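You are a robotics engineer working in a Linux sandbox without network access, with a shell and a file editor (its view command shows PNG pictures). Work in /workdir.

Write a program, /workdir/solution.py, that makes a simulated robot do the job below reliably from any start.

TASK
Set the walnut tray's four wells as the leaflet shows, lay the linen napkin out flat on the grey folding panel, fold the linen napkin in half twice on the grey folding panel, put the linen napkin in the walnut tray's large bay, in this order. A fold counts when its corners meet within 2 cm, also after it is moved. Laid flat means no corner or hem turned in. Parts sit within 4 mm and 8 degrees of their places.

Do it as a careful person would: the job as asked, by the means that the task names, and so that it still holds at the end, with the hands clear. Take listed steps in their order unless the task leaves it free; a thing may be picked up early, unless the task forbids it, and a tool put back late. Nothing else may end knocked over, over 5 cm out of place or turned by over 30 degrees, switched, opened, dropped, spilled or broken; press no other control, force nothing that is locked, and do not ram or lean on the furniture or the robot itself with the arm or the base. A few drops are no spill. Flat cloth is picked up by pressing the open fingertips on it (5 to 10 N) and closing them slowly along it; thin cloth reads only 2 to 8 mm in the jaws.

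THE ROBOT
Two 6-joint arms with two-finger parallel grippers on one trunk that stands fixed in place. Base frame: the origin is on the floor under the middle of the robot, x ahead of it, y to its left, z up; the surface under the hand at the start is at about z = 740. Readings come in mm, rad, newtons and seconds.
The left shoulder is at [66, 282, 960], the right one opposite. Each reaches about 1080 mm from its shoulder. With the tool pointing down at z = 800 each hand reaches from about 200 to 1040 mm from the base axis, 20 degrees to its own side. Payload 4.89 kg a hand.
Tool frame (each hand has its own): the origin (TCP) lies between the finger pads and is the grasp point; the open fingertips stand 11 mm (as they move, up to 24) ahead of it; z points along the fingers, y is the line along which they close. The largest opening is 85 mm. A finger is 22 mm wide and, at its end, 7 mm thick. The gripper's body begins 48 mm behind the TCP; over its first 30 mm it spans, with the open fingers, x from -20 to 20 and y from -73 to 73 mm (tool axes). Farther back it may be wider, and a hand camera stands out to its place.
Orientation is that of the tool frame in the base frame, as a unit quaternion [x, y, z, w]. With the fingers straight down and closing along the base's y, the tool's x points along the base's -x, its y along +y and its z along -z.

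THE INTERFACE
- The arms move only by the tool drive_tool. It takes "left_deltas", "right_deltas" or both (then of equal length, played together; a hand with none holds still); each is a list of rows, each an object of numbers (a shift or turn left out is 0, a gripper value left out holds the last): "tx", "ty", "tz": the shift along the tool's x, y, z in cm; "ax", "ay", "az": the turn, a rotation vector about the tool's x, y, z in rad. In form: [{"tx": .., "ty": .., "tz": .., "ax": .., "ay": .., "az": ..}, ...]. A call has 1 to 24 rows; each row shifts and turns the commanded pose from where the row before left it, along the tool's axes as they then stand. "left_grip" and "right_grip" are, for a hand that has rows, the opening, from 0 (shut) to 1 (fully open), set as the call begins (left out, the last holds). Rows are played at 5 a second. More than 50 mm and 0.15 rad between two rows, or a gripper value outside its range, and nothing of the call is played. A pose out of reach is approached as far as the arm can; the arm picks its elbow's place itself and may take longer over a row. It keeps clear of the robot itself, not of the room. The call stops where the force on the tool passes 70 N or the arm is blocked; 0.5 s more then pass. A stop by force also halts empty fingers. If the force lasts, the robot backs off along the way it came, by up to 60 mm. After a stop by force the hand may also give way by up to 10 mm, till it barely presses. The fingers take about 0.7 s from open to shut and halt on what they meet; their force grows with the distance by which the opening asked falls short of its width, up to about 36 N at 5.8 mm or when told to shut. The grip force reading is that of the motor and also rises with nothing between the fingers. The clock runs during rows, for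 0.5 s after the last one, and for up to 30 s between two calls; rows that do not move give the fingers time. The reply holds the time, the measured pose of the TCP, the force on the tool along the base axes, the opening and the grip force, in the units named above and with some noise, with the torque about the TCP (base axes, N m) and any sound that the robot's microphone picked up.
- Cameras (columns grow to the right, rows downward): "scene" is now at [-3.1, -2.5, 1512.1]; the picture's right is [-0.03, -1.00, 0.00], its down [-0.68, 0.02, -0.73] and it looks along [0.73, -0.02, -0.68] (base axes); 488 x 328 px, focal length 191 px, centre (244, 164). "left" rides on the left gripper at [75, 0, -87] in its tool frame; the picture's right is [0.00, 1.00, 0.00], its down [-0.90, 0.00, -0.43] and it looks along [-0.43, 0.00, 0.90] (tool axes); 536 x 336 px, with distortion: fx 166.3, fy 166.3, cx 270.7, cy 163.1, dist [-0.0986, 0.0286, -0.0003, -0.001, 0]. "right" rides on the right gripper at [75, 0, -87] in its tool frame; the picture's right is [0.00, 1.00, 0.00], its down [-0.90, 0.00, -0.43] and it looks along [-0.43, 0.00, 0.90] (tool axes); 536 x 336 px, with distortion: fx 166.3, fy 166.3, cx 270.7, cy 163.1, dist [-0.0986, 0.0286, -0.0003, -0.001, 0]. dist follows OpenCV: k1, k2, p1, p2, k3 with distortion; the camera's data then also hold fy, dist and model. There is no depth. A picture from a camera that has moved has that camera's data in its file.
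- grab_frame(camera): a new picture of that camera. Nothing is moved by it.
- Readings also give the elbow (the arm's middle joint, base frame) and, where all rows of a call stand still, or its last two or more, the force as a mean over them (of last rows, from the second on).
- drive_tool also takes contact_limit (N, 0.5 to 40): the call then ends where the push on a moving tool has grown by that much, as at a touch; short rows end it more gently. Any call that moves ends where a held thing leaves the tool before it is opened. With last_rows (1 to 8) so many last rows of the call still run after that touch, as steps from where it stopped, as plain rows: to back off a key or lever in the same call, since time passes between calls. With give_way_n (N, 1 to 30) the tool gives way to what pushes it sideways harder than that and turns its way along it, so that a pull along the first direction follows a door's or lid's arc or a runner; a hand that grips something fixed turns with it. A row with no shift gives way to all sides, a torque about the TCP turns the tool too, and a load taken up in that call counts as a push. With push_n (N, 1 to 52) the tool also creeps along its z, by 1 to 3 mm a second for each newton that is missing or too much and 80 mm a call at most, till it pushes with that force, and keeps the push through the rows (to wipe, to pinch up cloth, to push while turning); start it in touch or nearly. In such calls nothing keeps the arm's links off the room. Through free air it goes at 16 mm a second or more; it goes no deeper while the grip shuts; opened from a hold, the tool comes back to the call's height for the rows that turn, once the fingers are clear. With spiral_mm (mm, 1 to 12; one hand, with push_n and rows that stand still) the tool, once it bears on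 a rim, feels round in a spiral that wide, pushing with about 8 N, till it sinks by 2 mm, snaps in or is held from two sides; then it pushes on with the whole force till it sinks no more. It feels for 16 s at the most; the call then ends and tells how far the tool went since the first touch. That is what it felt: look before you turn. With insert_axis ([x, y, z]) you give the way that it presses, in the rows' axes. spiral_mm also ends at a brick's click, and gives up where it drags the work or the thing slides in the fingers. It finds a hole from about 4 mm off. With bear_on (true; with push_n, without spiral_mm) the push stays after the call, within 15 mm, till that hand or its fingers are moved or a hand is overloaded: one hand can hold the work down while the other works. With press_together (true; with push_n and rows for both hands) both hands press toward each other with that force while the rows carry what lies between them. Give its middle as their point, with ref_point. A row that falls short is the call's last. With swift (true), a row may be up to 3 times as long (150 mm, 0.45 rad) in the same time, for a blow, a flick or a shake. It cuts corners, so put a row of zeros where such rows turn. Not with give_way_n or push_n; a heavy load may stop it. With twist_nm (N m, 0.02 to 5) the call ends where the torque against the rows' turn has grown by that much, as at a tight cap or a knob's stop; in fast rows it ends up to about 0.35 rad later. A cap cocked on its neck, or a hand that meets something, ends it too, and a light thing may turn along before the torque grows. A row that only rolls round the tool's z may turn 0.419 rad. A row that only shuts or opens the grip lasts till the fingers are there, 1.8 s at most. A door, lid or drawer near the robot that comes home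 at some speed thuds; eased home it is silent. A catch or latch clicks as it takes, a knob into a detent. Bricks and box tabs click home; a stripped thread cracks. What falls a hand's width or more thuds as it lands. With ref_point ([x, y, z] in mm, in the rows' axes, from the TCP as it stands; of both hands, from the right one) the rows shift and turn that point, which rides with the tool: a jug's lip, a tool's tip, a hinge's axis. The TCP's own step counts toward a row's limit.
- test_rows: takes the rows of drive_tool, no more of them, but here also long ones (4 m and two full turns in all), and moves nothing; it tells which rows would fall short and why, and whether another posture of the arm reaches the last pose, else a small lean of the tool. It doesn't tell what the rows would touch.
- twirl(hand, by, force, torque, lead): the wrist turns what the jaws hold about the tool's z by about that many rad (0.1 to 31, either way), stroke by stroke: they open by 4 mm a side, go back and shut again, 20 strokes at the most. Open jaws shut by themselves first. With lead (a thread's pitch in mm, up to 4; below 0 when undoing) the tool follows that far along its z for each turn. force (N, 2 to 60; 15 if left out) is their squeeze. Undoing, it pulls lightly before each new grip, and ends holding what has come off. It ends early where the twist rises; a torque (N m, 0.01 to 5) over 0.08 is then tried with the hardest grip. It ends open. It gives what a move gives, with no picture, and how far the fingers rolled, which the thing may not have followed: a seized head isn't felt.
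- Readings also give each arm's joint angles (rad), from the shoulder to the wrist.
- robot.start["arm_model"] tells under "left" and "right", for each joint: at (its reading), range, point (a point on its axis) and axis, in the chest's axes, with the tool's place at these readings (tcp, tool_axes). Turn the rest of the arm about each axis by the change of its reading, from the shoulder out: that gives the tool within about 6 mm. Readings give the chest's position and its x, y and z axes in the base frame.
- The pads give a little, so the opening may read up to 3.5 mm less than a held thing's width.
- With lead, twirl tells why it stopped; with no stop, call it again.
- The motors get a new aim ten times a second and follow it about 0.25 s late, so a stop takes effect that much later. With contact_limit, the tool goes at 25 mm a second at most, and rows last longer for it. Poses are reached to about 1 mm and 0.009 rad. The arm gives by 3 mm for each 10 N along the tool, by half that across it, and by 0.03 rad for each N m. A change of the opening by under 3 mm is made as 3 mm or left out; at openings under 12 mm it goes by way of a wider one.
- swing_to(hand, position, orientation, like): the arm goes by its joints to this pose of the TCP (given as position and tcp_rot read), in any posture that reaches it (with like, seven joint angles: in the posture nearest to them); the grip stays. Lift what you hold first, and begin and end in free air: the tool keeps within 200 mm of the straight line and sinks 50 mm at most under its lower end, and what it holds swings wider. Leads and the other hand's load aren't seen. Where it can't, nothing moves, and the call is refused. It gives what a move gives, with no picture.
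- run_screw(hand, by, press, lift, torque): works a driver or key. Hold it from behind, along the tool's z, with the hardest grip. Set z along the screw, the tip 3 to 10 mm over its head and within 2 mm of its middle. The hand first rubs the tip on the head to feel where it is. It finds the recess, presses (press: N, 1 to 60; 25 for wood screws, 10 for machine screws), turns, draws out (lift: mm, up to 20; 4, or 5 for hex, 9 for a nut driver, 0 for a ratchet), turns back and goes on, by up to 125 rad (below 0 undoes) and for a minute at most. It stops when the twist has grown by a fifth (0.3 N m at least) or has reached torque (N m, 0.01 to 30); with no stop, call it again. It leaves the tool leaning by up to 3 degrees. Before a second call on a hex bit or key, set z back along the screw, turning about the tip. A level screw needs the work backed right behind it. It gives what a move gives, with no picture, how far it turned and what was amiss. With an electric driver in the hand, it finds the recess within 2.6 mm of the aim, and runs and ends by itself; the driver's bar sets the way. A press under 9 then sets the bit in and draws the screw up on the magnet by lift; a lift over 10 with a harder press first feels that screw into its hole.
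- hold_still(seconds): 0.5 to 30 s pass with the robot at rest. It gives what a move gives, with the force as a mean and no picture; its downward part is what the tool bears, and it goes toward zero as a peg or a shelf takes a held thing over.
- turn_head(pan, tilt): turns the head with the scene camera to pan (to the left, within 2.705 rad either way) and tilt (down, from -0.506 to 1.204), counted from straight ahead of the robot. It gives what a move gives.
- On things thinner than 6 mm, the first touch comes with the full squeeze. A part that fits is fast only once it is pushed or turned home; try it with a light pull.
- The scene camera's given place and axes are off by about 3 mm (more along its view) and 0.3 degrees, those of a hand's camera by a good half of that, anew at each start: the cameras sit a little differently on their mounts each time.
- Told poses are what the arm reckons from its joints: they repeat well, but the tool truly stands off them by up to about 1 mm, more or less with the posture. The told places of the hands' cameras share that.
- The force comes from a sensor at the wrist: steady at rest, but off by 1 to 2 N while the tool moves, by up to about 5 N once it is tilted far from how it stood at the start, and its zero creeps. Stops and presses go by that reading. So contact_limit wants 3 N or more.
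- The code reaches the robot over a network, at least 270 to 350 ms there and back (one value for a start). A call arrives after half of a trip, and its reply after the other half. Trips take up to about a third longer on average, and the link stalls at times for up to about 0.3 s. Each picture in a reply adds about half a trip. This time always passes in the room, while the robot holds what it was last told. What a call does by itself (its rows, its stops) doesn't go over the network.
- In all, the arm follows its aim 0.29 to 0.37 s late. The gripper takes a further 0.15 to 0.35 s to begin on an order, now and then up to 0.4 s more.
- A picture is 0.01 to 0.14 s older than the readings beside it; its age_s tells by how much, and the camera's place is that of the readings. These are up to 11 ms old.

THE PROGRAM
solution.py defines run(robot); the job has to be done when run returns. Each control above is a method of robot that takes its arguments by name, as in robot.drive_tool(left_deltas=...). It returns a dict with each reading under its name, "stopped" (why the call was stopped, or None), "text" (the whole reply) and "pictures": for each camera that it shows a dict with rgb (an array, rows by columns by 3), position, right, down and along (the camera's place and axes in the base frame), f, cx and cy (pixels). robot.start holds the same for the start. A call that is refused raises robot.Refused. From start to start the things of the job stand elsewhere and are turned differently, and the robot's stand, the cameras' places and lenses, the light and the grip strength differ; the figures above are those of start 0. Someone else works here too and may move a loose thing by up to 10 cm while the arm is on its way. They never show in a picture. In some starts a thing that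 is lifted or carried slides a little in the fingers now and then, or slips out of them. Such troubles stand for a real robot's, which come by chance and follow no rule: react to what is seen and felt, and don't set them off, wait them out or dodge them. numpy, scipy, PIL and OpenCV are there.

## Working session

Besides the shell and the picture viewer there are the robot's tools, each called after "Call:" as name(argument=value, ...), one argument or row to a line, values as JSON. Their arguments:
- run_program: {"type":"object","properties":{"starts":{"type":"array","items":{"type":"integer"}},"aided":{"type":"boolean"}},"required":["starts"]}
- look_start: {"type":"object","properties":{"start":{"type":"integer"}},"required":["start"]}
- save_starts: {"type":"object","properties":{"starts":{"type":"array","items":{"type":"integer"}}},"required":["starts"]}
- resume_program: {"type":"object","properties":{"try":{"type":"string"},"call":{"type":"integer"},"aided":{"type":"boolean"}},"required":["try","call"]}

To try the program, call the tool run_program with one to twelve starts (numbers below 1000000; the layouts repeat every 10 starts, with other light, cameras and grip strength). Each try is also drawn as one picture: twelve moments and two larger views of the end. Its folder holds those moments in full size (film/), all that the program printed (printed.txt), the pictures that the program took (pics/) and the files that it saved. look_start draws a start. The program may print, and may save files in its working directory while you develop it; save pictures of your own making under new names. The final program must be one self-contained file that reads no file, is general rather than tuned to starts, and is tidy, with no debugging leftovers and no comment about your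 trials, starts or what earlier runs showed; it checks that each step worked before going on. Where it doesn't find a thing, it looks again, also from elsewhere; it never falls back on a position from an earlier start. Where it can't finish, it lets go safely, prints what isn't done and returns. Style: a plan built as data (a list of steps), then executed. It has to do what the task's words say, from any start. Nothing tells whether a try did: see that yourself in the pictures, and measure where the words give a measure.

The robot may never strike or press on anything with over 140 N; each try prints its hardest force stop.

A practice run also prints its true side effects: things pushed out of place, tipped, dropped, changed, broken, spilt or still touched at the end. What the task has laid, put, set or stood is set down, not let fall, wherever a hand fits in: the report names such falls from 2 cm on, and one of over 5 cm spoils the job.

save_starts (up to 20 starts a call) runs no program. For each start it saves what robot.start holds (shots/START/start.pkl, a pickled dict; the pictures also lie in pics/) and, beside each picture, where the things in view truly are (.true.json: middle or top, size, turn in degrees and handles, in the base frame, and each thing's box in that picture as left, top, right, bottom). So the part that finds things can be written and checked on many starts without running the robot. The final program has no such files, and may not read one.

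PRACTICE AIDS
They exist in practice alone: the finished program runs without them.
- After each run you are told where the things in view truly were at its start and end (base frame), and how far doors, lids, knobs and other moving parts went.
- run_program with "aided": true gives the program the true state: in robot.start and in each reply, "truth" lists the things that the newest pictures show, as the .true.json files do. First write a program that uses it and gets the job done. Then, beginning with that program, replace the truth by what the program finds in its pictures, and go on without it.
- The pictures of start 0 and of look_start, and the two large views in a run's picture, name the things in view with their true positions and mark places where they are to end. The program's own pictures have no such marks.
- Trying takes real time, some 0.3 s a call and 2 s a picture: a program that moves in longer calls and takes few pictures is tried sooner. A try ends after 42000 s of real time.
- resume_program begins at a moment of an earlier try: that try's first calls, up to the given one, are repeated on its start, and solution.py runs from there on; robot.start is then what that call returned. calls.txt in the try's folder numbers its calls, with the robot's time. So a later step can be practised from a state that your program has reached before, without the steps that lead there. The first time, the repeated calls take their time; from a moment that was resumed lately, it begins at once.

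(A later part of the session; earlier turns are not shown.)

```bash
cd /workdir && cat src/b_see.py
```

```text
# ---------------------------------------------------------------- seeing

class Colours:
    """Sampled colours as brightness and as log ratios of red and of blue to green."""

    def __init__(self, rgb):
        red, green, blue = np.moveaxis(np.maximum(np.nan_to_num(rgb), 0.0) + 4.0, -1, 0)
        self.seen = np.isfinite(rgb[..., 0])
        self.light = (red + green + blue) / 3.0
        self.red, self.blue = np.log(red / green), np.log(blue / green)
        self.warmth = self.red - self.blue
        self.neutral = self.seen & (abs(self.red) < 0.17) & (abs(self.blue) < 0.2)
        self.table = (self.red < -0.15) & (self.blue > 0.15)
        self.wood = (self.red > 0.12) & (self.blue < 0.03) & (self.blue > -0.45)
        self.orange = (self.red > 0.12) & (self.blue < -0.3)
        self.green = (self.red < -0.07) & (self.blue < -0.28)
        self.pink = (self.red > 0.28) & (self.blue > 0.08)


def sample(view, points):
    """The picture's colours at points of the room, NaN outside the picture."""
    pixels = view.pixels(points).astype(np.float32)
    grid = pixels.reshape(-1, pixels.shape[-2], 2)
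    rgb = cv2.remap(view.rgb, grid[..., 0], grid[..., 1], cv2.INTER_LINEAR,
                    borderMode=cv2.BORDER_CONSTANT, borderValue=(np.nan,) * 3)
    return rgb.reshape(*pixels.shape[:-1], 3)


class Chart(Colours):
    """A picture redrawn as seen from straight above, true to scale at the height z."""

    def __init__(self, view, low, high, z, cell):
        self.low, self.cell = np.array(low, float), cell
        self.xy = np.stack(np.meshgrid(np.arange(low[0], high[0], cell), np.arange(low[1], high[1], cell),
                                       indexing="ij"), -1)
        super().__init__(sample(view, point(self.xy, z)))

    def ring_mean(self, values, inner, outer):
        """The mean of values over a ring round every cell."""
        half = int(outer / self.cell) + 1
        radius = np.hypot(*np.mgrid[-half:half + 1, -half:half + 1]) * self.cell
        ring = ((radius >= inner) & (radius <= outer)).astype(np.float32)
        return cv2.filter2D(values.astype(np.float32), -1, ring / ring.sum(), borderType=cv2.BORDER_CONSTANT)

    def all_round(self, values, radius, count=16):
        """The values at that distance from every cell, one layer for each direction."""
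        return np.array([ndimage.shift(values, step / self.cell, order=1, mode="nearest")
                         for step in circle((0.0, 0.0), radius, count)])

    def largest(self, mask, speck):
        """The largest patch of a mask with its holes filled, ignoring whatever is narrower than speck."""
        size = max(int(speck / self.cell), 1)
        labels, count = ndimage.label(ndimage.binary_opening(mask, np.ones((size, size))))
        if not count:
            return np.zeros_like(mask)
        return ndimage.binary_fill_holes(labels == 1 + np.argmax(np.bincount(labels.ravel())[1:]))

    def area(self, mask):
        return mask.sum() * self.cell ** 2


WORKTOP = (520.0, -860.0), (1060.0, 600.0)


def circle(centre, radii, count=48):
    angles = np.linspace(0.0, 2 * math.pi, count, endpoint=False)
    return np.asarray(centre)[:2] + np.multiply.outer(radii, np.stack([np.cos(angles), np.sin(angles)], -1))


def best_near(cost, start, steps):
    """The minimum of cost near start, for first steps of the given sizes."""
    start = np.asarray(start, float)
    simplex = np.vstack([start, start + np.diag(steps)])
    return optimize.minimize(cost, start, method="Nelder-Mead",
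                             options={"initial_simplex": simplex, "xatol": 0.03, "fatol": 1e-4}).x


def tumbler_likeness(chart):
    inside, rim, outside = (chart.all_round(chart.light, radius) + 1.0 for radius in (18.0, 26.0, 33.0))
    hollow, edged = (np.clip(8.0 * (1.0 - darker / rim), -0.5, 1.0).mean(axis=0) for darker in (inside, outside))
    plain = np.clip(5.0 * chart.ring_mean(chart.neutral, 0, 27) - 3.5, 0.0, 1.0)
    return np.maximum(hollow, 0.0) ** 2 * np.clip(edged / 0.7, 0.0, 1.0) * plain


def mousse_likeness(chart):
    berry = np.minimum(chart.ring_mean(chart.red > 0.35, 0, 11) / 0.2, 1.0)
    cream = chart.neutral & (chart.light > 0.75 * ndimage.maximum_filter(chart.light, int(50 / chart.cell)))
    rim = np.clip(chart.ring_mean(cream, 13, 19) - 0.4 * chart.ring_mean(cream, 24, 30), 0.0, 1.0)
    return 1.2 * berry * rim ** 2


def cake_likeness(chart):
    top = chart.ring_mean(chart.light, 3, 11) + 1.0
    crust = np.clip(4.0 * (top - chart.ring_mean(chart.light, 15, 19)) / top, 0.0, 1.0)
    crust *= np.clip(chart.ring_mean(chart.red > 0.15, 11, 17) / 0.85, 0.0, 1.0) ** 3
    return crust * (chart.ring_mean(chart.orange, 0, 11) - 2.0 * chart.ring_mean(chart.orange, 24, 32))


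def macaron_likeness(colour):
    def likeness(chart):
        shell = getattr(chart, colour)
        return chart.ring_mean(shell, 0, 21) - 0.5 * chart.ring_mean(shell, 24, 30)
    return likeness


# grips: ever narrower openings, tried till it is held with the force hold; tips: the fingertips' height over its foot;
# face and rings: the height and the radii of what shows its middle from above
Dessert = namedtuple("Dessert", "name width height grips hold tips face rings likeness")
CAKE_GRIPS = tuple(np.arange(39.2, 36.5, -0.4))
MACARON_GRIPS = tuple(np.arange(43.8, 42.1, -0.2))
TUMBLER = Dessert("espresso tumbler", 56.0, 56.0, (50.0,), 10.0, 24.0, 56.0, (20.0, 30.0), tumbler_likeness)
MOUSSE = Dessert("mousse glass", 46.0, 52.0, (40.0,), 10.0, 18.0, 41.0, (15.0, 24.0), mousse_likeness)
CAKE = Dessert("fluted cake", 40.0, 41.0, CAKE_GRIPS, 1.1, 10.0, 38.0, (4.0, 19.0), cake_likeness)
PISTACHIO = Dessert("pistachio macaron", 44.0, 23.0, MACARON_GRIPS, 1.3, 7.0, 18.0, (18.0, 24.0),
                    macaron_likeness("green"))
RASPBERRY = PISTACHIO._replace(name="raspberry macaron", likeness=macaron_likeness("pink"))
DESSERTS = TUMBLER, MOUSSE, CAKE, PISTACHIO, RASPBERRY


def spot(view, dessert, foot=TABLE + 2.5, near=None, within=150.0):
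    """Where a dessert stands upright in the picture, or None."""
    box = WORKTOP if near is None else (near[:2] - within - 40.0, near[:2] + within + 40.0)
    chart = Chart(view, *box, foot + dessert.face, 2.0 if near is None else 1.5)
    likeness = dessert.likeness(chart) * (chart.ring_mean(chart.seen, 0, 24) > 0.9)
    if near is not None:
        away = np.linalg.norm(chart.xy - near[:2], axis=-1)
        likeness = np.where((likeness > 0.5) & (away < within), likeness + 0.002 * (within - away), 0.0)
    best = np.unravel_index(np.argmax(likeness), likeness.shape)
    return chart.xy[best] if likeness[best] > 0.5 else None


def middle(view, dessert, guess, foot):
    """The point near guess round which the dessert, seen from above, looks alike on all sides."""
    radii = np.arange(*dessert.rings, 0.7)

    def unevenness(xy):
        rgb = np.nan_to_num(sample(view, point(circle(xy, radii), foot + dessert.face)))
        return np.abs(rgb - np.median(rgb, axis=1, keepdims=True)).mean()
    start = min((guess + np.array(step) for step in itertools.product((-2.0, 0.0, 2.0), repeat=2)), key=unevenness)
    return best_near(unevenness, start, (1.0, 1.0))


def slate_share(view, xy, dessert, panel):
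    """How much of the ground round a dessert, seen from above, is the slate."""
    above = view.origin[2] - TABLE
    ring = circle(xy, dessert.width / 2 * above / (above - dessert.height) + 5.0)
    ground = Colours(sample(view, point(ring, TABLE + 2.5)))
    return np.mean(~ground.table & (ring[:, 1] > panel[1][1] + 4.0) & (ring[:, 0] > panel[0][0] - 30.0))


class Tray(namedtuple("Tray", "x y turn")):
    """The tray's place. In its own axes the wells run along +u, left to right, and the bay lies toward +v."""

    HALF = np.array([128.0, 154.0])
    BAY_FROM, BAY_MIDDLE = -80.0, (0.0, 38.0)
    FLOOR, BOARD, RIM = TABLE + 7.0, TABLE + 11.0, TABLE + 17.0
    WELLS = np.array([[-93.5, -117.5], [-29.0, -117.5], [32.5, -117.5], [93.5, -117.5]])
    WELL_RADII = 21.7, 22.7, 22.9, 24.2

    def place(self, uv):
        u = toward(self.turn)
        return np.array(self[:2]) + np.asarray(uv, float) @ np.array([u, across(u)])

    def local(self, xy):
        u = toward(self.turn)
        return (np.asarray(xy, float)[..., :2] - self[:2]) @ np.array([u, across(u)]).T

    def corners(self):
        return self.place(self.HALF * np.array([[-1, -1], [1, -1], [1, 1], [-1, 1]]))

    def outline_fit(self, view, width=1.5):
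        """How well the tray's outline parts wood from ground in the picture."""
        share = np.linspace(-0.95, 0.95, 50)
        normals = np.repeat([[1.0, 0.0], [-1.0, 0.0], [0.0, 1.0], [0.0, -1.0]], len(share), axis=0)
        edge = (normals + np.tile(share, 4)[:, None] * abs(normals[:, ::-1])) * self.HALF
        wall_shows = np.sum((self.local(view.origin) - edge) * normals, -1) > 0.0
        z = np.where(wall_shows, TABLE, np.where(edge[:, 1] > self.BAY_FROM, self.RIM, self.BOARD))
        inner, outer = (Colours(sample(view, point(self.place(edge + side * normals), z))) for side in (-width, width))
        step = np.clip(inner.warmth, -0.1, 0.4) - np.clip(outer.warmth, -0.1, 0.4)
        usable = inner.seen & outer.seen & ~(inner.neutral & outer.neutral & (inner.light + outer.light < 150.0))
        return np.sum(step * usable) / max(usable.sum(), 60)

    def wells_fit(self, view, wells=range(4), width=0.8):
        """How well the rims of these wells show in the picture."""
        total = 0.0
        for well in wells:
            radii = self.WELL_RADII[well] + np.array([-width, width])
            rim = Colours(sample(view, point(circle(self.place(self.WELLS[well]), radii), self.BOARD)))
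            step = np.clip(np.log(rim.light[1] / rim.light[0]), -0.08, 0.15)
            total += np.mean(step * rim.seen.all(axis=0) * (rim.warmth.min(axis=0) > 0.15))
        return total / 4.0

    def fitted(self, view, wells=()):
        """This place adjusted to the picture, by the outline and the given empty wells."""
        tray = self
        for width in (8.0, 3.0):
            tray = Tray(*best_near(lambda p: -Tray(*p).outline_fit(view, width), tray, (width, width, width / 3)))
        return Tray(*best_near(lambda p: -Tray(*p).outline_fit(view) - 2.0 * Tray(*p).wells_fit(view, wells),
                               tray, (1.0, 1.0, 0.4)))


def find_tray(view, like=None):
    """The tray's place in a picture that shows it whole, or None. With like, the turn nearest to that one."""
    chart = Chart(view, *WORKTOP, Tray.BOARD, 3.0)
    wood = chart.largest(chart.wood, 18.0)
    if not 0.6 < chart.area(wood) / (4 * Tray.HALF.prod()) < 1.3:
        return None
    centre, _, turn = cv2.minAreaRect(chart.xy[wood].astype(np.float32))
    trays = [Tray(*centre, wrapped(turn + quarter)) for quarter in (0, 90, 180, 270)]
    if like is not None:
        return min(trays, key=lambda tray: abs(wrapped(tray.turn - like.turn))).fitted(view)
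    return max((tray.fitted(view) for tray in trays),
               key=lambda tray: tray.outline_fit(view, 3.0) + 4.0 * tray.wells_fit(view, width=2.0))


PANEL_SIZE = 420.0


def find_panel(views):
    """The near right and far left corners of the grey panel, or None."""
    votes = 0.0
    for view in views:
        chart = Chart(view, WORKTOP[0], (1160.0, WORKTOP[1][1]), TABLE, 2.0)
        grey = chart.largest(chart.neutral & (chart.light > 1.15 * np.median(chart.light[chart.table]))
                             & (chart.xy[..., 0] > chart.xy[chart.largest(chart.table, 10.0)][:, 0].min() + 20.0), 40.0)
        votes = votes + grey - chart.table.astype(np.float32)
    size = int(PANEL_SIZE / chart.cell)
    score = cv2.matchTemplate(votes.astype(np.float32), np.ones((size, size), np.float32), cv2.TM_CCORR)
    best = np.unravel_index(np.argmax(score), score.shape)
    return (chart.xy[best], chart.xy[best] + PANEL_SIZE) if score[best] > 0.4 * size * size else None


def mount_error(shots, tray):
    """How far the hand's camera sits off its told place (tool axes), from (picture, pose) shots of the empty tray."""
    def misfit(p):
        views = [View(picture, pose.axes @ p[3:]) for picture, pose in shots]
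        return -sum(Tray(*p[:3]).outline_fit(view) + 2.0 * Tray(*p[:3]).wells_fit(view) for view in views)
    singles = [tray.fitted(View(picture), range(4)) for picture, _ in shots]
    wells = np.concatenate([single.place(Tray.WELLS.mean(axis=0)) for single in singles])
    terms = np.vstack([np.hstack([np.eye(2), -pose.axes[:2, :2]]) for _, pose in shots])
    solved = np.linalg.lstsq(terms, wells, rcond=None)[0]
    turned = Tray(0.0, 0.0, singles[0].turn)
    found = [*(solved[:2] - turned.place(Tray.WELLS.mean(axis=0))), turned.turn, *solved[2:], 0.0]
    for _ in range(2):
        found = best_near(misfit, found, (0.7, 0.7, 0.3, 0.7, 0.7, 1.0))
    return found[3:]
```

```bash
cd /workdir && cat src/c_serve.py src/e_main.py
```

```text
# ---------------------------------------------------------------- the table as last seen

NAPKIN = 300.0
TRAY_MAY_SHIFT, TRAY_MAY_TURN = 44.0, 25.0
SURVEY_SPOTS = {LEFT: [(705.0, 200.0), (700.0, 400.0), (700.0, 0.0), (850.0, 300.0)],
                RIGHT: [(750.0, -440.0), (700.0, -150.0), (700.0, -650.0), (850.0, -350.0)]}


def other(hand):
    return LEFT if hand == RIGHT else RIGHT


class Table:
    """What is known of the things on the table."""

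    def __init__(self, rig):
        self.rig = rig
        self.panel = self.tray = self.tray_at_first = None
        self.places = {}
        self.served = []
        self.cloth = np.zeros((0, 2))

    def overviews(self, *hands):
        """Views from high above, one place after the other."""
        for spots in zip(*(SURVEY_SPOTS[hand] for hand in hands)):
            for hand, xy in zip(hands, spots):
                self.make_way(hand, xy)
                yield self.rig.look_down(hand, np.array(xy), 1135.0)

    def make_way(self, hand, xy):
        if gap(self.rig.pose(other(hand)).at, xy) < 450.0:
            self.rig.rest(other(hand))

    def note(self, view):
        """Take down the loose desserts and the napkin that an overview shows."""
        for dessert in DESSERTS:
            xy = None if dessert in self.served else spot(view, dessert)
            if xy is not None and gap(xy, view.origin) < 420.0:
                self.places[dessert] = xy
        chart = Chart(view, *WORKTOP, TABLE + 8.0, 4.0)
        cloth = chart.largest(chart.orange & ~chart.wood, 30.0)
        if chart.area(cloth) > 0.2 * NAPKIN ** 2:
            self.cloth = chart.xy[::4, ::4][cloth[::4, ::4]]

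    def seek(self, dessert):
        self.places.pop(dessert, None)
        for view in self.overviews(LEFT, RIGHT):
            self.note(view)
            if dessert in self.places:
                return
        raise Trouble(f"the {dessert.name} is nowhere seen standing")

    def seek_tray(self):
        for view in self.overviews(RIGHT):
            tray = find_tray(view, like=self.tray if self.served else None)
            if tray is not None and tray.outline_fit(view, 3.0) > 0.15:
                self.set_tray(tray)
                return
        raise Trouble("the tray is nowhere seen")

    def set_tray(self, tray):
        for dessert in self.served:
            self.places[dessert] = tray.place(self.tray.local(self.places[dessert]))
        self.tray = tray

    def free_wells(self, *beside):
        taken = [self.places[dessert] for dessert in (*self.served, *beside)]
        return [well for well, xy in enumerate(self.tray.place(Tray.WELLS)) if all(gap(xy, t) > 45.0 for t in taken)]

    def look_at_wells(self, yaw=0.0):
        view = self.rig.look_down(RIGHT, self.tray.place(Tray.WELLS.mean(axis=0)), 935.0, yaw)
        self.set_tray(self.tray.fitted(view, self.free_wells()))

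    def tray_stands(self, view):
        """Whether a view from close by shows the tray where it was."""
        tray = self.tray.fitted(view)
        moved = max(gap(a, b) for a, b in zip(tray.place(Tray.WELLS), self.tray.place(Tray.WELLS)))
        return tray.outline_fit(view, 3.0) > 0.15 and moved < 6.0

    def obstacles(self, beside=None):
        """Rows of x, y, radius and top for what stands on the table."""
        rows = [(*xy, 12.0, TABLE + 25.0) for xy in self.cloth]
        for dessert, xy in self.places.items():
            if dessert is not beside:
                stacked = dessert in self.served and dessert is RASPBERRY
                rows.append((*xy, dessert.width / 2 + 1.0, Tray.FLOOR + dessert.height * (2 if stacked else 1)))
        return np.array(rows).reshape(-1, 4)

    def napkin_room(self):
        """The near right and far left corners of where the napkin is to lie."""
        near, left = self.panel[0][0] + 12.0, self.panel[1][1] - 8.0
        return np.array([near, left - NAPKIN]), np.array([near + NAPKIN, left])


def survey(table):
    """Find the panel, the tray and the desserts, and how the right hand's camera sits on its mount."""
    rig, views = table.rig, []
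    rig.travel({hand: vantage(hand, np.array(SURVEY_SPOTS[hand][0]), 1135.0, 0.0) for hand in HANDS})
    for view in table.overviews(LEFT, RIGHT):
        views.append(view)
        table.note(view)
        table.panel = find_panel(views)
        if len(views) > 1 and table.panel is not None and len(table.places) == len(DESSERTS):
            break
    if table.panel is None:
        raise Trouble("the panel is nowhere seen")
    table.seek_tray()
    shots = []
    for yaw in (85.0, -85.0):
        rig.travel({RIGHT: vantage(RIGHT, table.tray.place(Tray.WELLS.mean(axis=0)), 935.0, yaw)}, clear=845.0)
        shots.append((rig.picture(RIGHT), rig.pose(RIGHT)))
    error = mount_error(shots, table.tray)
    if np.linalg.norm(error) < 10.0:
        rig.mount_error[RIGHT] = error
    table.set_tray(table.tray.fitted(View(shots[-1][0], shots[-1][1].axes @ rig.mount_error[RIGHT]), range(4)))
    table.tray_at_first = table.tray


# ---------------------------------------------------------------- room for the napkin

def intrusion(table, tray):
    """How far the tray reaches into the napkin's room and a margin round it."""
    return tray.corners()[:, 1].max() - (table.napkin_room()[0][1] - 22.0)


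def tray_aside(table):
    """The least shift and turn of the tray, within what is allowed, that clears the napkin's room best."""
    first = table.tray_at_first
    options = {Tray(first.x, first.y - shift, first.turn + turn): shift + 3.0 * abs(turn)
               for shift in np.linspace(0.0, TRAY_MAY_SHIFT, 12)
               for turn in np.linspace(-TRAY_MAY_TURN, TRAY_MAY_TURN, 21)}
    return min(options, key=lambda tray: 50.0 * max(intrusion(table, tray), 0.0) + options[tray])


def rim_hold(tray, uv, yaw, lean):
    axes = tool_axes(tray.turn + yaw, lean)
    tips = point(tray.place(uv), Tray.FLOOR + 2.0 + 11.0 * abs(axes[2, 0]))
    return Pose(tips - finger_length(10.0) * axes[:, 2], axes)


def best_rim_hold(tray, goal):
    """Where on the rim the tray can be led to its goal with the least twist on the fingers."""
    shift, turn = np.array(goal[:2]) - tray[:2], math.radians(goal.turn - tray.turn)
    holds = [((side * 123.0, v), yaw) for side in (-1, 1) for v in range(-50, 126, 25) for yaw in (90, -90)]
    holds += [((u, 149.0), yaw) for u in range(-100, 101, 25) for yaw in (0, 180)]
    options = []
    for (uv, yaw), lean in itertools.product(holds, range(-24, 25, 8)):
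        poses = [rim_hold(t, uv, yaw, lean) for t in (tray, goal)]
        if all(reaches(RIGHT, raised(pose, z)) and pose.at[0] < FARTHEST for pose in poses for z in (0.0, 60.0)):
            arm = (tray.place(uv) + goal.place(uv) - tray[:2] - goal[:2]) / 2
            twist = abs(turn * (Tray.HALF ** 2).sum() / 3 - across(arm) @ shift)
            options.append((twist + 30.0 * abs(lean), uv, yaw, lean))
    if not options:
        raise Trouble("the tray's rim is out of reach")
    return min(options)[1:]


def make_room(table):
    """Slide the tray a little aside where it lies on the part of the panel that the napkin needs."""
    rig, goal = table.rig, tray_aside(table)
    for _ in range(3):
        tray = table.tray
        allowed = (gap(tray, table.tray_at_first) < TRAY_MAY_SHIFT + 3.0
                   and abs(wrapped(tray.turn - table.tray_at_first.turn)) < TRAY_MAY_TURN + 2.5)
        if allowed and intrusion(table, tray) < max(intrusion(table, goal), 0.0) + 6.0:
            return
        goal = goal._replace(turn=tray.turn + wrapped(goal.turn - tray.turn))
        hold = best_rim_hold(tray, goal)
        start = rim_hold(tray, *hold)
        rig.travel({RIGHT: raised(start, 20.0)}, clear=845.0, grip=30.0)
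        if table.tray_stands(rig.view(RIGHT)) and not rig.move(RIGHT, start, step=8.0, contact_limit=8.0):
            rig.stay([RIGHT], 4, grip=0.0)
            stages = [Tray(*(np.array(tray) + share * (np.array(goal) - tray))) for share in np.linspace(0.1, 1, 10)]
            if rig.opening(RIGHT) > 5.0:
                rig.move(RIGHT, *(rim_hold(stage, *hold) for stage in stages), contact_limit=30.0)
            rig.stay([RIGHT], 2, grip=30.0)
        table.seek_tray()
        table.look_at_wells()


# ---------------------------------------------------------------- the desserts

LIGHTEST_HOLD = 0.35
Sighting = namedtuple("Sighting", "xy foot askew")
Held = namedtuple("Held", "hand dessert height yaw lean")


def hold_pose(dessert, xy, foot, yaw, lean):
    """The pose in which the hand holds a dessert that stands at xy with its foot at that height."""
    axes = tool_axes(yaw, lean)
    lowest = finger_length(dessert.width) * -axes[2, 2] + 11.0 * abs(axes[2, 0])
    return Pose(point(xy, foot + dessert.tips + lowest), axes)


def can_hold(hand, pose):
    return reaches(hand, pose) and reaches(hand, raised(pose, 75.0))


def clearance(xy, yaw, reach, obstacles):
    """The room between each obstacle and fingers that stand out by reach to both sides of xy."""
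    side, apart = across(toward(yaw)), obstacles[:, :2] - xy
    beside = apart - np.clip(apart @ side, -reach, reach)[:, None] * side
    return np.linalg.norm(beside, axis=1) - obstacles[:, 2] - 13.0


def roomiest_yaw(table, hand, dessert, xy, lean, liked):
    """The yaw near the liked one in which the open fingers have room round the dessert, or None."""
    obstacles = table.obstacles(beside=dessert)
    scores = {yaw: np.min(clearance(xy, yaw, dessert.width / 2 + 22.0, obstacles), initial=20.0)
              - 0.04 * abs(wrapped(yaw - liked))
              for yaw in liked + np.arange(-180.0, 180.0, 10.0)
              if can_hold(hand, hold_pose(dessert, xy, TABLE, yaw, lean))}
    return max(scores, key=scores.get, default=None)


def well_approach(tray, dessert, well):
    """The yaw and lean for setting a dessert into a well, the fingers as near crosswise to the row as can be."""
    options = [(2.0 * abs(lean) + abs(skew) + 0.02 * abs(wrapped(yaw)), wrapped(yaw), lean)
               for way, skew, lean in itertools.product((0, 180), range(-45, 46, 15), range(-28, 29, 4))
               for yaw in [tray.turn + way + skew]
               if can_hold(RIGHT, hold_pose(dessert, tray.place(Tray.WELLS[well]), Tray.FLOOR, yaw, lean))]
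    if not options:
        raise Trouble("the well is out of reach")
    return min(options)[1:]


def sight(table, hand, dessert, yaw):
    """Look at a dessert from straight above. None if it is gone from there or the hand is too short."""
    for _ in range(3):
        table.make_way(hand, table.places[dessert])
        view = table.rig.look_down(hand, table.places[dessert], 935.0, yaw)
        xy = spot(view, dessert, near=table.places[dessert])
        if xy is None:
            table.seek(dessert)
            return None
        table.places[dessert] = xy
        if gap(xy, view.origin) < 18.0:
            if np.all(abs(table.tray.local(xy)) < Tray.HALF + dessert.width / 2):
                foot, askew = Tray.FLOOR + 2.0, True
                if PISTACHIO in table.served and gap(xy, table.places[PISTACHIO]) < 25.0:
                    foot = Tray.FLOOR + PISTACHIO.height
            else:
                share = slate_share(view, xy, dessert, table.panel)
                foot, askew = TABLE + 5.0 * min(share / 0.6, 1.0), 0.1 < share < 0.4
            table.places[dessert] = middle(view, dessert, xy, foot)
            return Sighting(table.places[dessert], foot, askew)
    return None


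def pick_up(table, hand, dessert, seen, yaw, lean):
    """Close the fingers gently round the dessert. None if it was not where it had been seen."""
    rig, pose = table.rig, hold_pose(dessert, seen.xy, seen.foot, yaw, lean)
    over = raised(pose, dessert.height - dessert.tips + 10.0)
    rig.travel({hand: over}, clear=848.0, grip=dessert.width + 20.0)
    xy = spot(rig.view(hand), dessert, seen.foot, near=seen.xy)
    if xy is not None and gap(xy, seen.xy) > 15.0:
        table.places[dessert] = xy
        return None
    if not rig.move(hand, pose, step=8.0, contact_limit=6.0):
        for grip in dessert.grips:
            for opening in (dessert.grips[0] + 4.0, grip, None):
                rig.stay([hand], 1, grip=opening)
            if rig.squeeze(hand) >= dessert.hold:
                break
        if rig.squeeze(hand) > LIGHTEST_HOLD:
            return Held(hand, dessert, rig.pose(hand).at[2] - seen.foot, yaw, lean)
    rig.stay([hand], 2, grip=dessert.width + 20.0)
    rig.move(hand, over, step=20.0)
    return None


def carry(table, held, goal, yaw, floor=TABLE):
    """Carry a dessert low over the table to goal, turning it to yaw and rising only over what is in the way."""
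    rig, dessert = table.rig, held.dessert
    start = rig.pose(held.hand)
    rolls = [posture(held.hand, pose)[1] for pose in (start, Pose(point(goal, start.at[2]), tool_axes(yaw, held.lean)))]
    turn = wrapped(yaw - held.yaw)
    turn -= 360.0 * round((turn - rolls[1] + rolls[0]) / 360.0)
    shares = np.linspace(0.0, 1.0, 2 + int(max(gap(start.at, goal) / 25.0, abs(turn) / 8.0)))
    places = start.at[:2] + shares[:, None] * (goal - start.at[:2])
    yaws = held.yaw + shares * turn
    obstacles, floors = table.obstacles(beside=dessert), []
    for xy, angle in zip(places, yaws):
        touched = ((clearance(xy, angle, dessert.width / 2 + 12.0, obstacles) < 4.0)
                   | (np.linalg.norm(obstacles[:, :2] - xy, axis=1) < obstacles[:, 2] + dessert.width / 2 + 7.0))
        over_tray = np.all(abs(table.tray.local(xy)) < Tray.HALF + 60.0)
        floors.append(np.max(obstacles[touched, 3], initial=max(floor, Tray.RIM if over_tray else TABLE + 5.0)))
    floors = ndimage.maximum_filter1d(floors, 3, mode="nearest")
    steps = abs(np.subtract.outer(range(len(shares)), range(len(shares))))
    heights = np.max(floors - 15.0 * steps, axis=1) + 12.0 + held.height
    stop = rig.move(held.hand, *(Pose(point(xy, z), tool_axes(angle, held.lean))
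                                 for xy, z, angle in zip(places, heights, yaws)),
                    step=30.0, holds=lambda: rig.squeeze(held.hand) > LIGHTEST_HOLD)
    table.places[dessert] = rig.pose(held.hand).at[:2]
    return None if stop else held._replace(yaw=yaw)


def let_go(table, hand, dessert):
    rig = table.rig
    rig.stay([hand], 2, grip=dessert.width + 12.0)
    rig.move(hand, at_height(rig.pose(hand), max(rig.pose(hand).at[2], 848.0)), step=25.0)


def set_down(table, held, xy, foot):
    """Lower a dessert till it stands and let go. Gives by how much it came to rest too high."""
    rig, hand = table.rig, held.hand
    pose = Pose(point(xy, foot + held.height), tool_axes(held.yaw, held.lean))
    deepest = -6.0 if rig.squeeze(hand) > 10.0 else 0.3
    for height, step in ((12.0, 15.0), (7.0, 3.0), (deepest, 1.2)):
        if rig.move(hand, raised(pose, height), step=step, contact_limit=3.5, holds=lambda: False):
            break
    too_high = rig.pose(hand).at[2] - pose.at[2]
    table.places[held.dessert] = np.array(xy)
    let_go(table, hand, held.dessert)
    return too_high


def free_spot(table, hand, dessert):
    """A clear place on the panel that both hands reach."""
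    spots = [np.array([x, table.panel[1][1] - inset]) for x in (740.0, 680.0, 780.0) for inset in range(80, 300, 40)]
    obstacles = table.obstacles(beside=dessert)

    def worth(xy):
        room = np.min(np.linalg.norm(obstacles[:, :2] - xy, axis=1) - obstacles[:, 2], initial=90.0)
        return min(room, np.max(abs(table.tray.local(xy)) - Tray.HALF)) - 0.05 * abs(xy[1] + 50.0)
    return max((xy for xy in spots if can_hold(hand, hold_pose(dessert, xy, TABLE, 0.0, 0.0))), key=worth)


def to_panel(table, held):
    """Stand a held dessert upright on the panel."""
    xy = free_spot(table, held.hand, held.dessert)
    table.make_way(held.hand, xy)
    fits = [yaw for yaw in (held.yaw, 0.0) if can_hold(held.hand, hold_pose(held.dessert, xy, TABLE, yaw, held.lean))]
    carried = carry(table, held, xy, fits[0] if fits else 0.0)
    if carried:
        set_down(table, carried, xy, TABLE)
    else:
        let_go(table, held.hand, held.dessert)


def to_well(table, held, well, foot, yaw):
    """Set a held dessert into a well. Gives by how much it came to rest too high, or None if it did not get there."""
    xy, side = table.tray.place(Tray.WELLS[well]), across(toward(table.tray.turn))
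    ways_in = [way for way in (xy + 70.0 * side, xy - 70.0 * side)
               if can_hold(RIGHT, hold_pose(held.dessert, way, foot, yaw, held.lean))]
    way_in = min(ways_in, key=lambda way: gap(way, table.places[held.dessert]), default=xy)
    carried = carry(table, held, way_in, yaw)
    if carried and not table.tray_stands(table.rig.view(RIGHT)):
        to_panel(table, carried)
        table.seek_tray()
        table.look_at_wells()
        return None
    carried = carried and carry(table, carried, xy, yaw, floor=foot)
    if not carried:
        let_go(table, RIGHT, held.dessert)
        return None
    return set_down(table, carried, xy, foot)


def offset_from_well(table, dessert, well, foot, yaw):
    """How far the dessert is seen to stand off the middle of its well."""
    view = table.rig.look_down(RIGHT, table.tray.place(Tray.WELLS[well]), 935.0, yaw)
    if not table.tray_stands(view):
        table.seek_tray()
        view = table.rig.look_down(RIGHT, table.tray.place(Tray.WELLS[well]), 935.0, yaw)
    xy = spot(view, dessert, foot, near=table.places[dessert])
    if xy is None:
        return math.inf
    table.places[dessert] = middle(view, dessert, xy, foot)
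    table.set_tray(table.tray.fitted(view, table.free_wells(dessert)))
    return gap(table.places[dessert], table.tray.place(Tray.WELLS[well]))


def serve(table, dessert, well, on=None):
    """Set a dessert into a well, or on the dessert in it. Where it cannot go straight, it goes by way of the panel."""
    foot = Tray.FLOOR + (on.height if on else 0.0)
    doubts = 0
    for _ in range(14):
        if dessert not in table.places:
            table.seek(dessert)
        yaw, lean = well_approach(table.tray, dessert, well)
        xy = table.places[dessert]
        direct = can_hold(RIGHT, hold_pose(dessert, xy + 25.0 * unit(xy - SHOULDER[RIGHT][:2]), TABLE, 0.0, 0.0))
        hand = RIGHT if direct or xy[1] < -150.0 else LEFT
        liked = yaw if hand == RIGHT else 0.0
        seen = sight(table, hand, dessert, liked)
        if seen is None:
            continue
        straight = hand == RIGHT and not seen.askew
        for grip_lean in ([lean] if straight else []) + [0.0, 8.0, 16.0, 24.0]:
            grip_yaw = roomiest_yaw(table, hand, dessert, seen.xy, grip_lean, liked)
            if grip_yaw is not None:
                break
        else:
            raise Trouble(f"the {dessert.name} is out of reach")
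        held = pick_up(table, hand, dessert, seen, grip_yaw, grip_lean)
        if held and not (straight and grip_lean == lean):
            to_panel(table, held)
        elif held:
            too_high = to_well(table, held, well, foot, yaw)
            if too_high is not None and offset_from_well(table, dessert, well, foot, yaw) < 2.8:
                doubts += 1
                if too_high < 2.5 or doubts > 2:
                    table.served.append(dessert)
                    return
    raise Trouble(f"the {dessert.name} does not sit in its place")


# ---------------------------------------------------------------- the plan

# The wells count from the left for someone who has them in front of the bay, as on the leaflet.
PLAN = [
    ("look over the table", survey, ()),
    ("make room on the panel", make_room, ()),
    ("espresso tumbler into the first well", serve, (TUMBLER, 0)),
    ("mousse glass into the second well", serve, (MOUSSE, 1)),
    ("fluted cake into the third well", serve, (CAKE, 2)),
    ("pistachio macaron into the fourth well", serve, (PISTACHIO, 3)),
    ("raspberry macaron onto the pistachio one", serve, (RASPBERRY, 3, PISTACHIO)),
    #NAPKIN#
]


def let_go_safely(rig):
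    """Lower whatever the hands still hold, open them and take them clear."""
    holding = [hand for hand in HANDS if 0.5 < rig.opening(hand) < 60.0]
    if holding:
        rig.follow([{hand: at_height(rig.pose(hand), TABLE + 35.0) for hand in holding}], contact_limit=4.0)
        for hand in holding:
            rig.stay([hand], 2, grip=rig.opening(hand) + 15.0)
    rig.rest(*HANDS)


def run(robot):
    rig = Rig(robot)
    table = Table(rig)
    for number, (_, action, arguments) in enumerate(PLAN):
        try:
            action(table, *arguments)
        except (Trouble, robot.Refused) as trouble:
            print(f"Stopped: {trouble}. Not done:", "; ".join(step[0] for step in PLAN[number:]))
            try:
                let_go_safely(rig)
            except (Trouble, robot.Refused) as further:
                print(f"The hands may not be clear: {further}")
            return
    rig.rest(*HANDS)
    print("All steps are done.")
```

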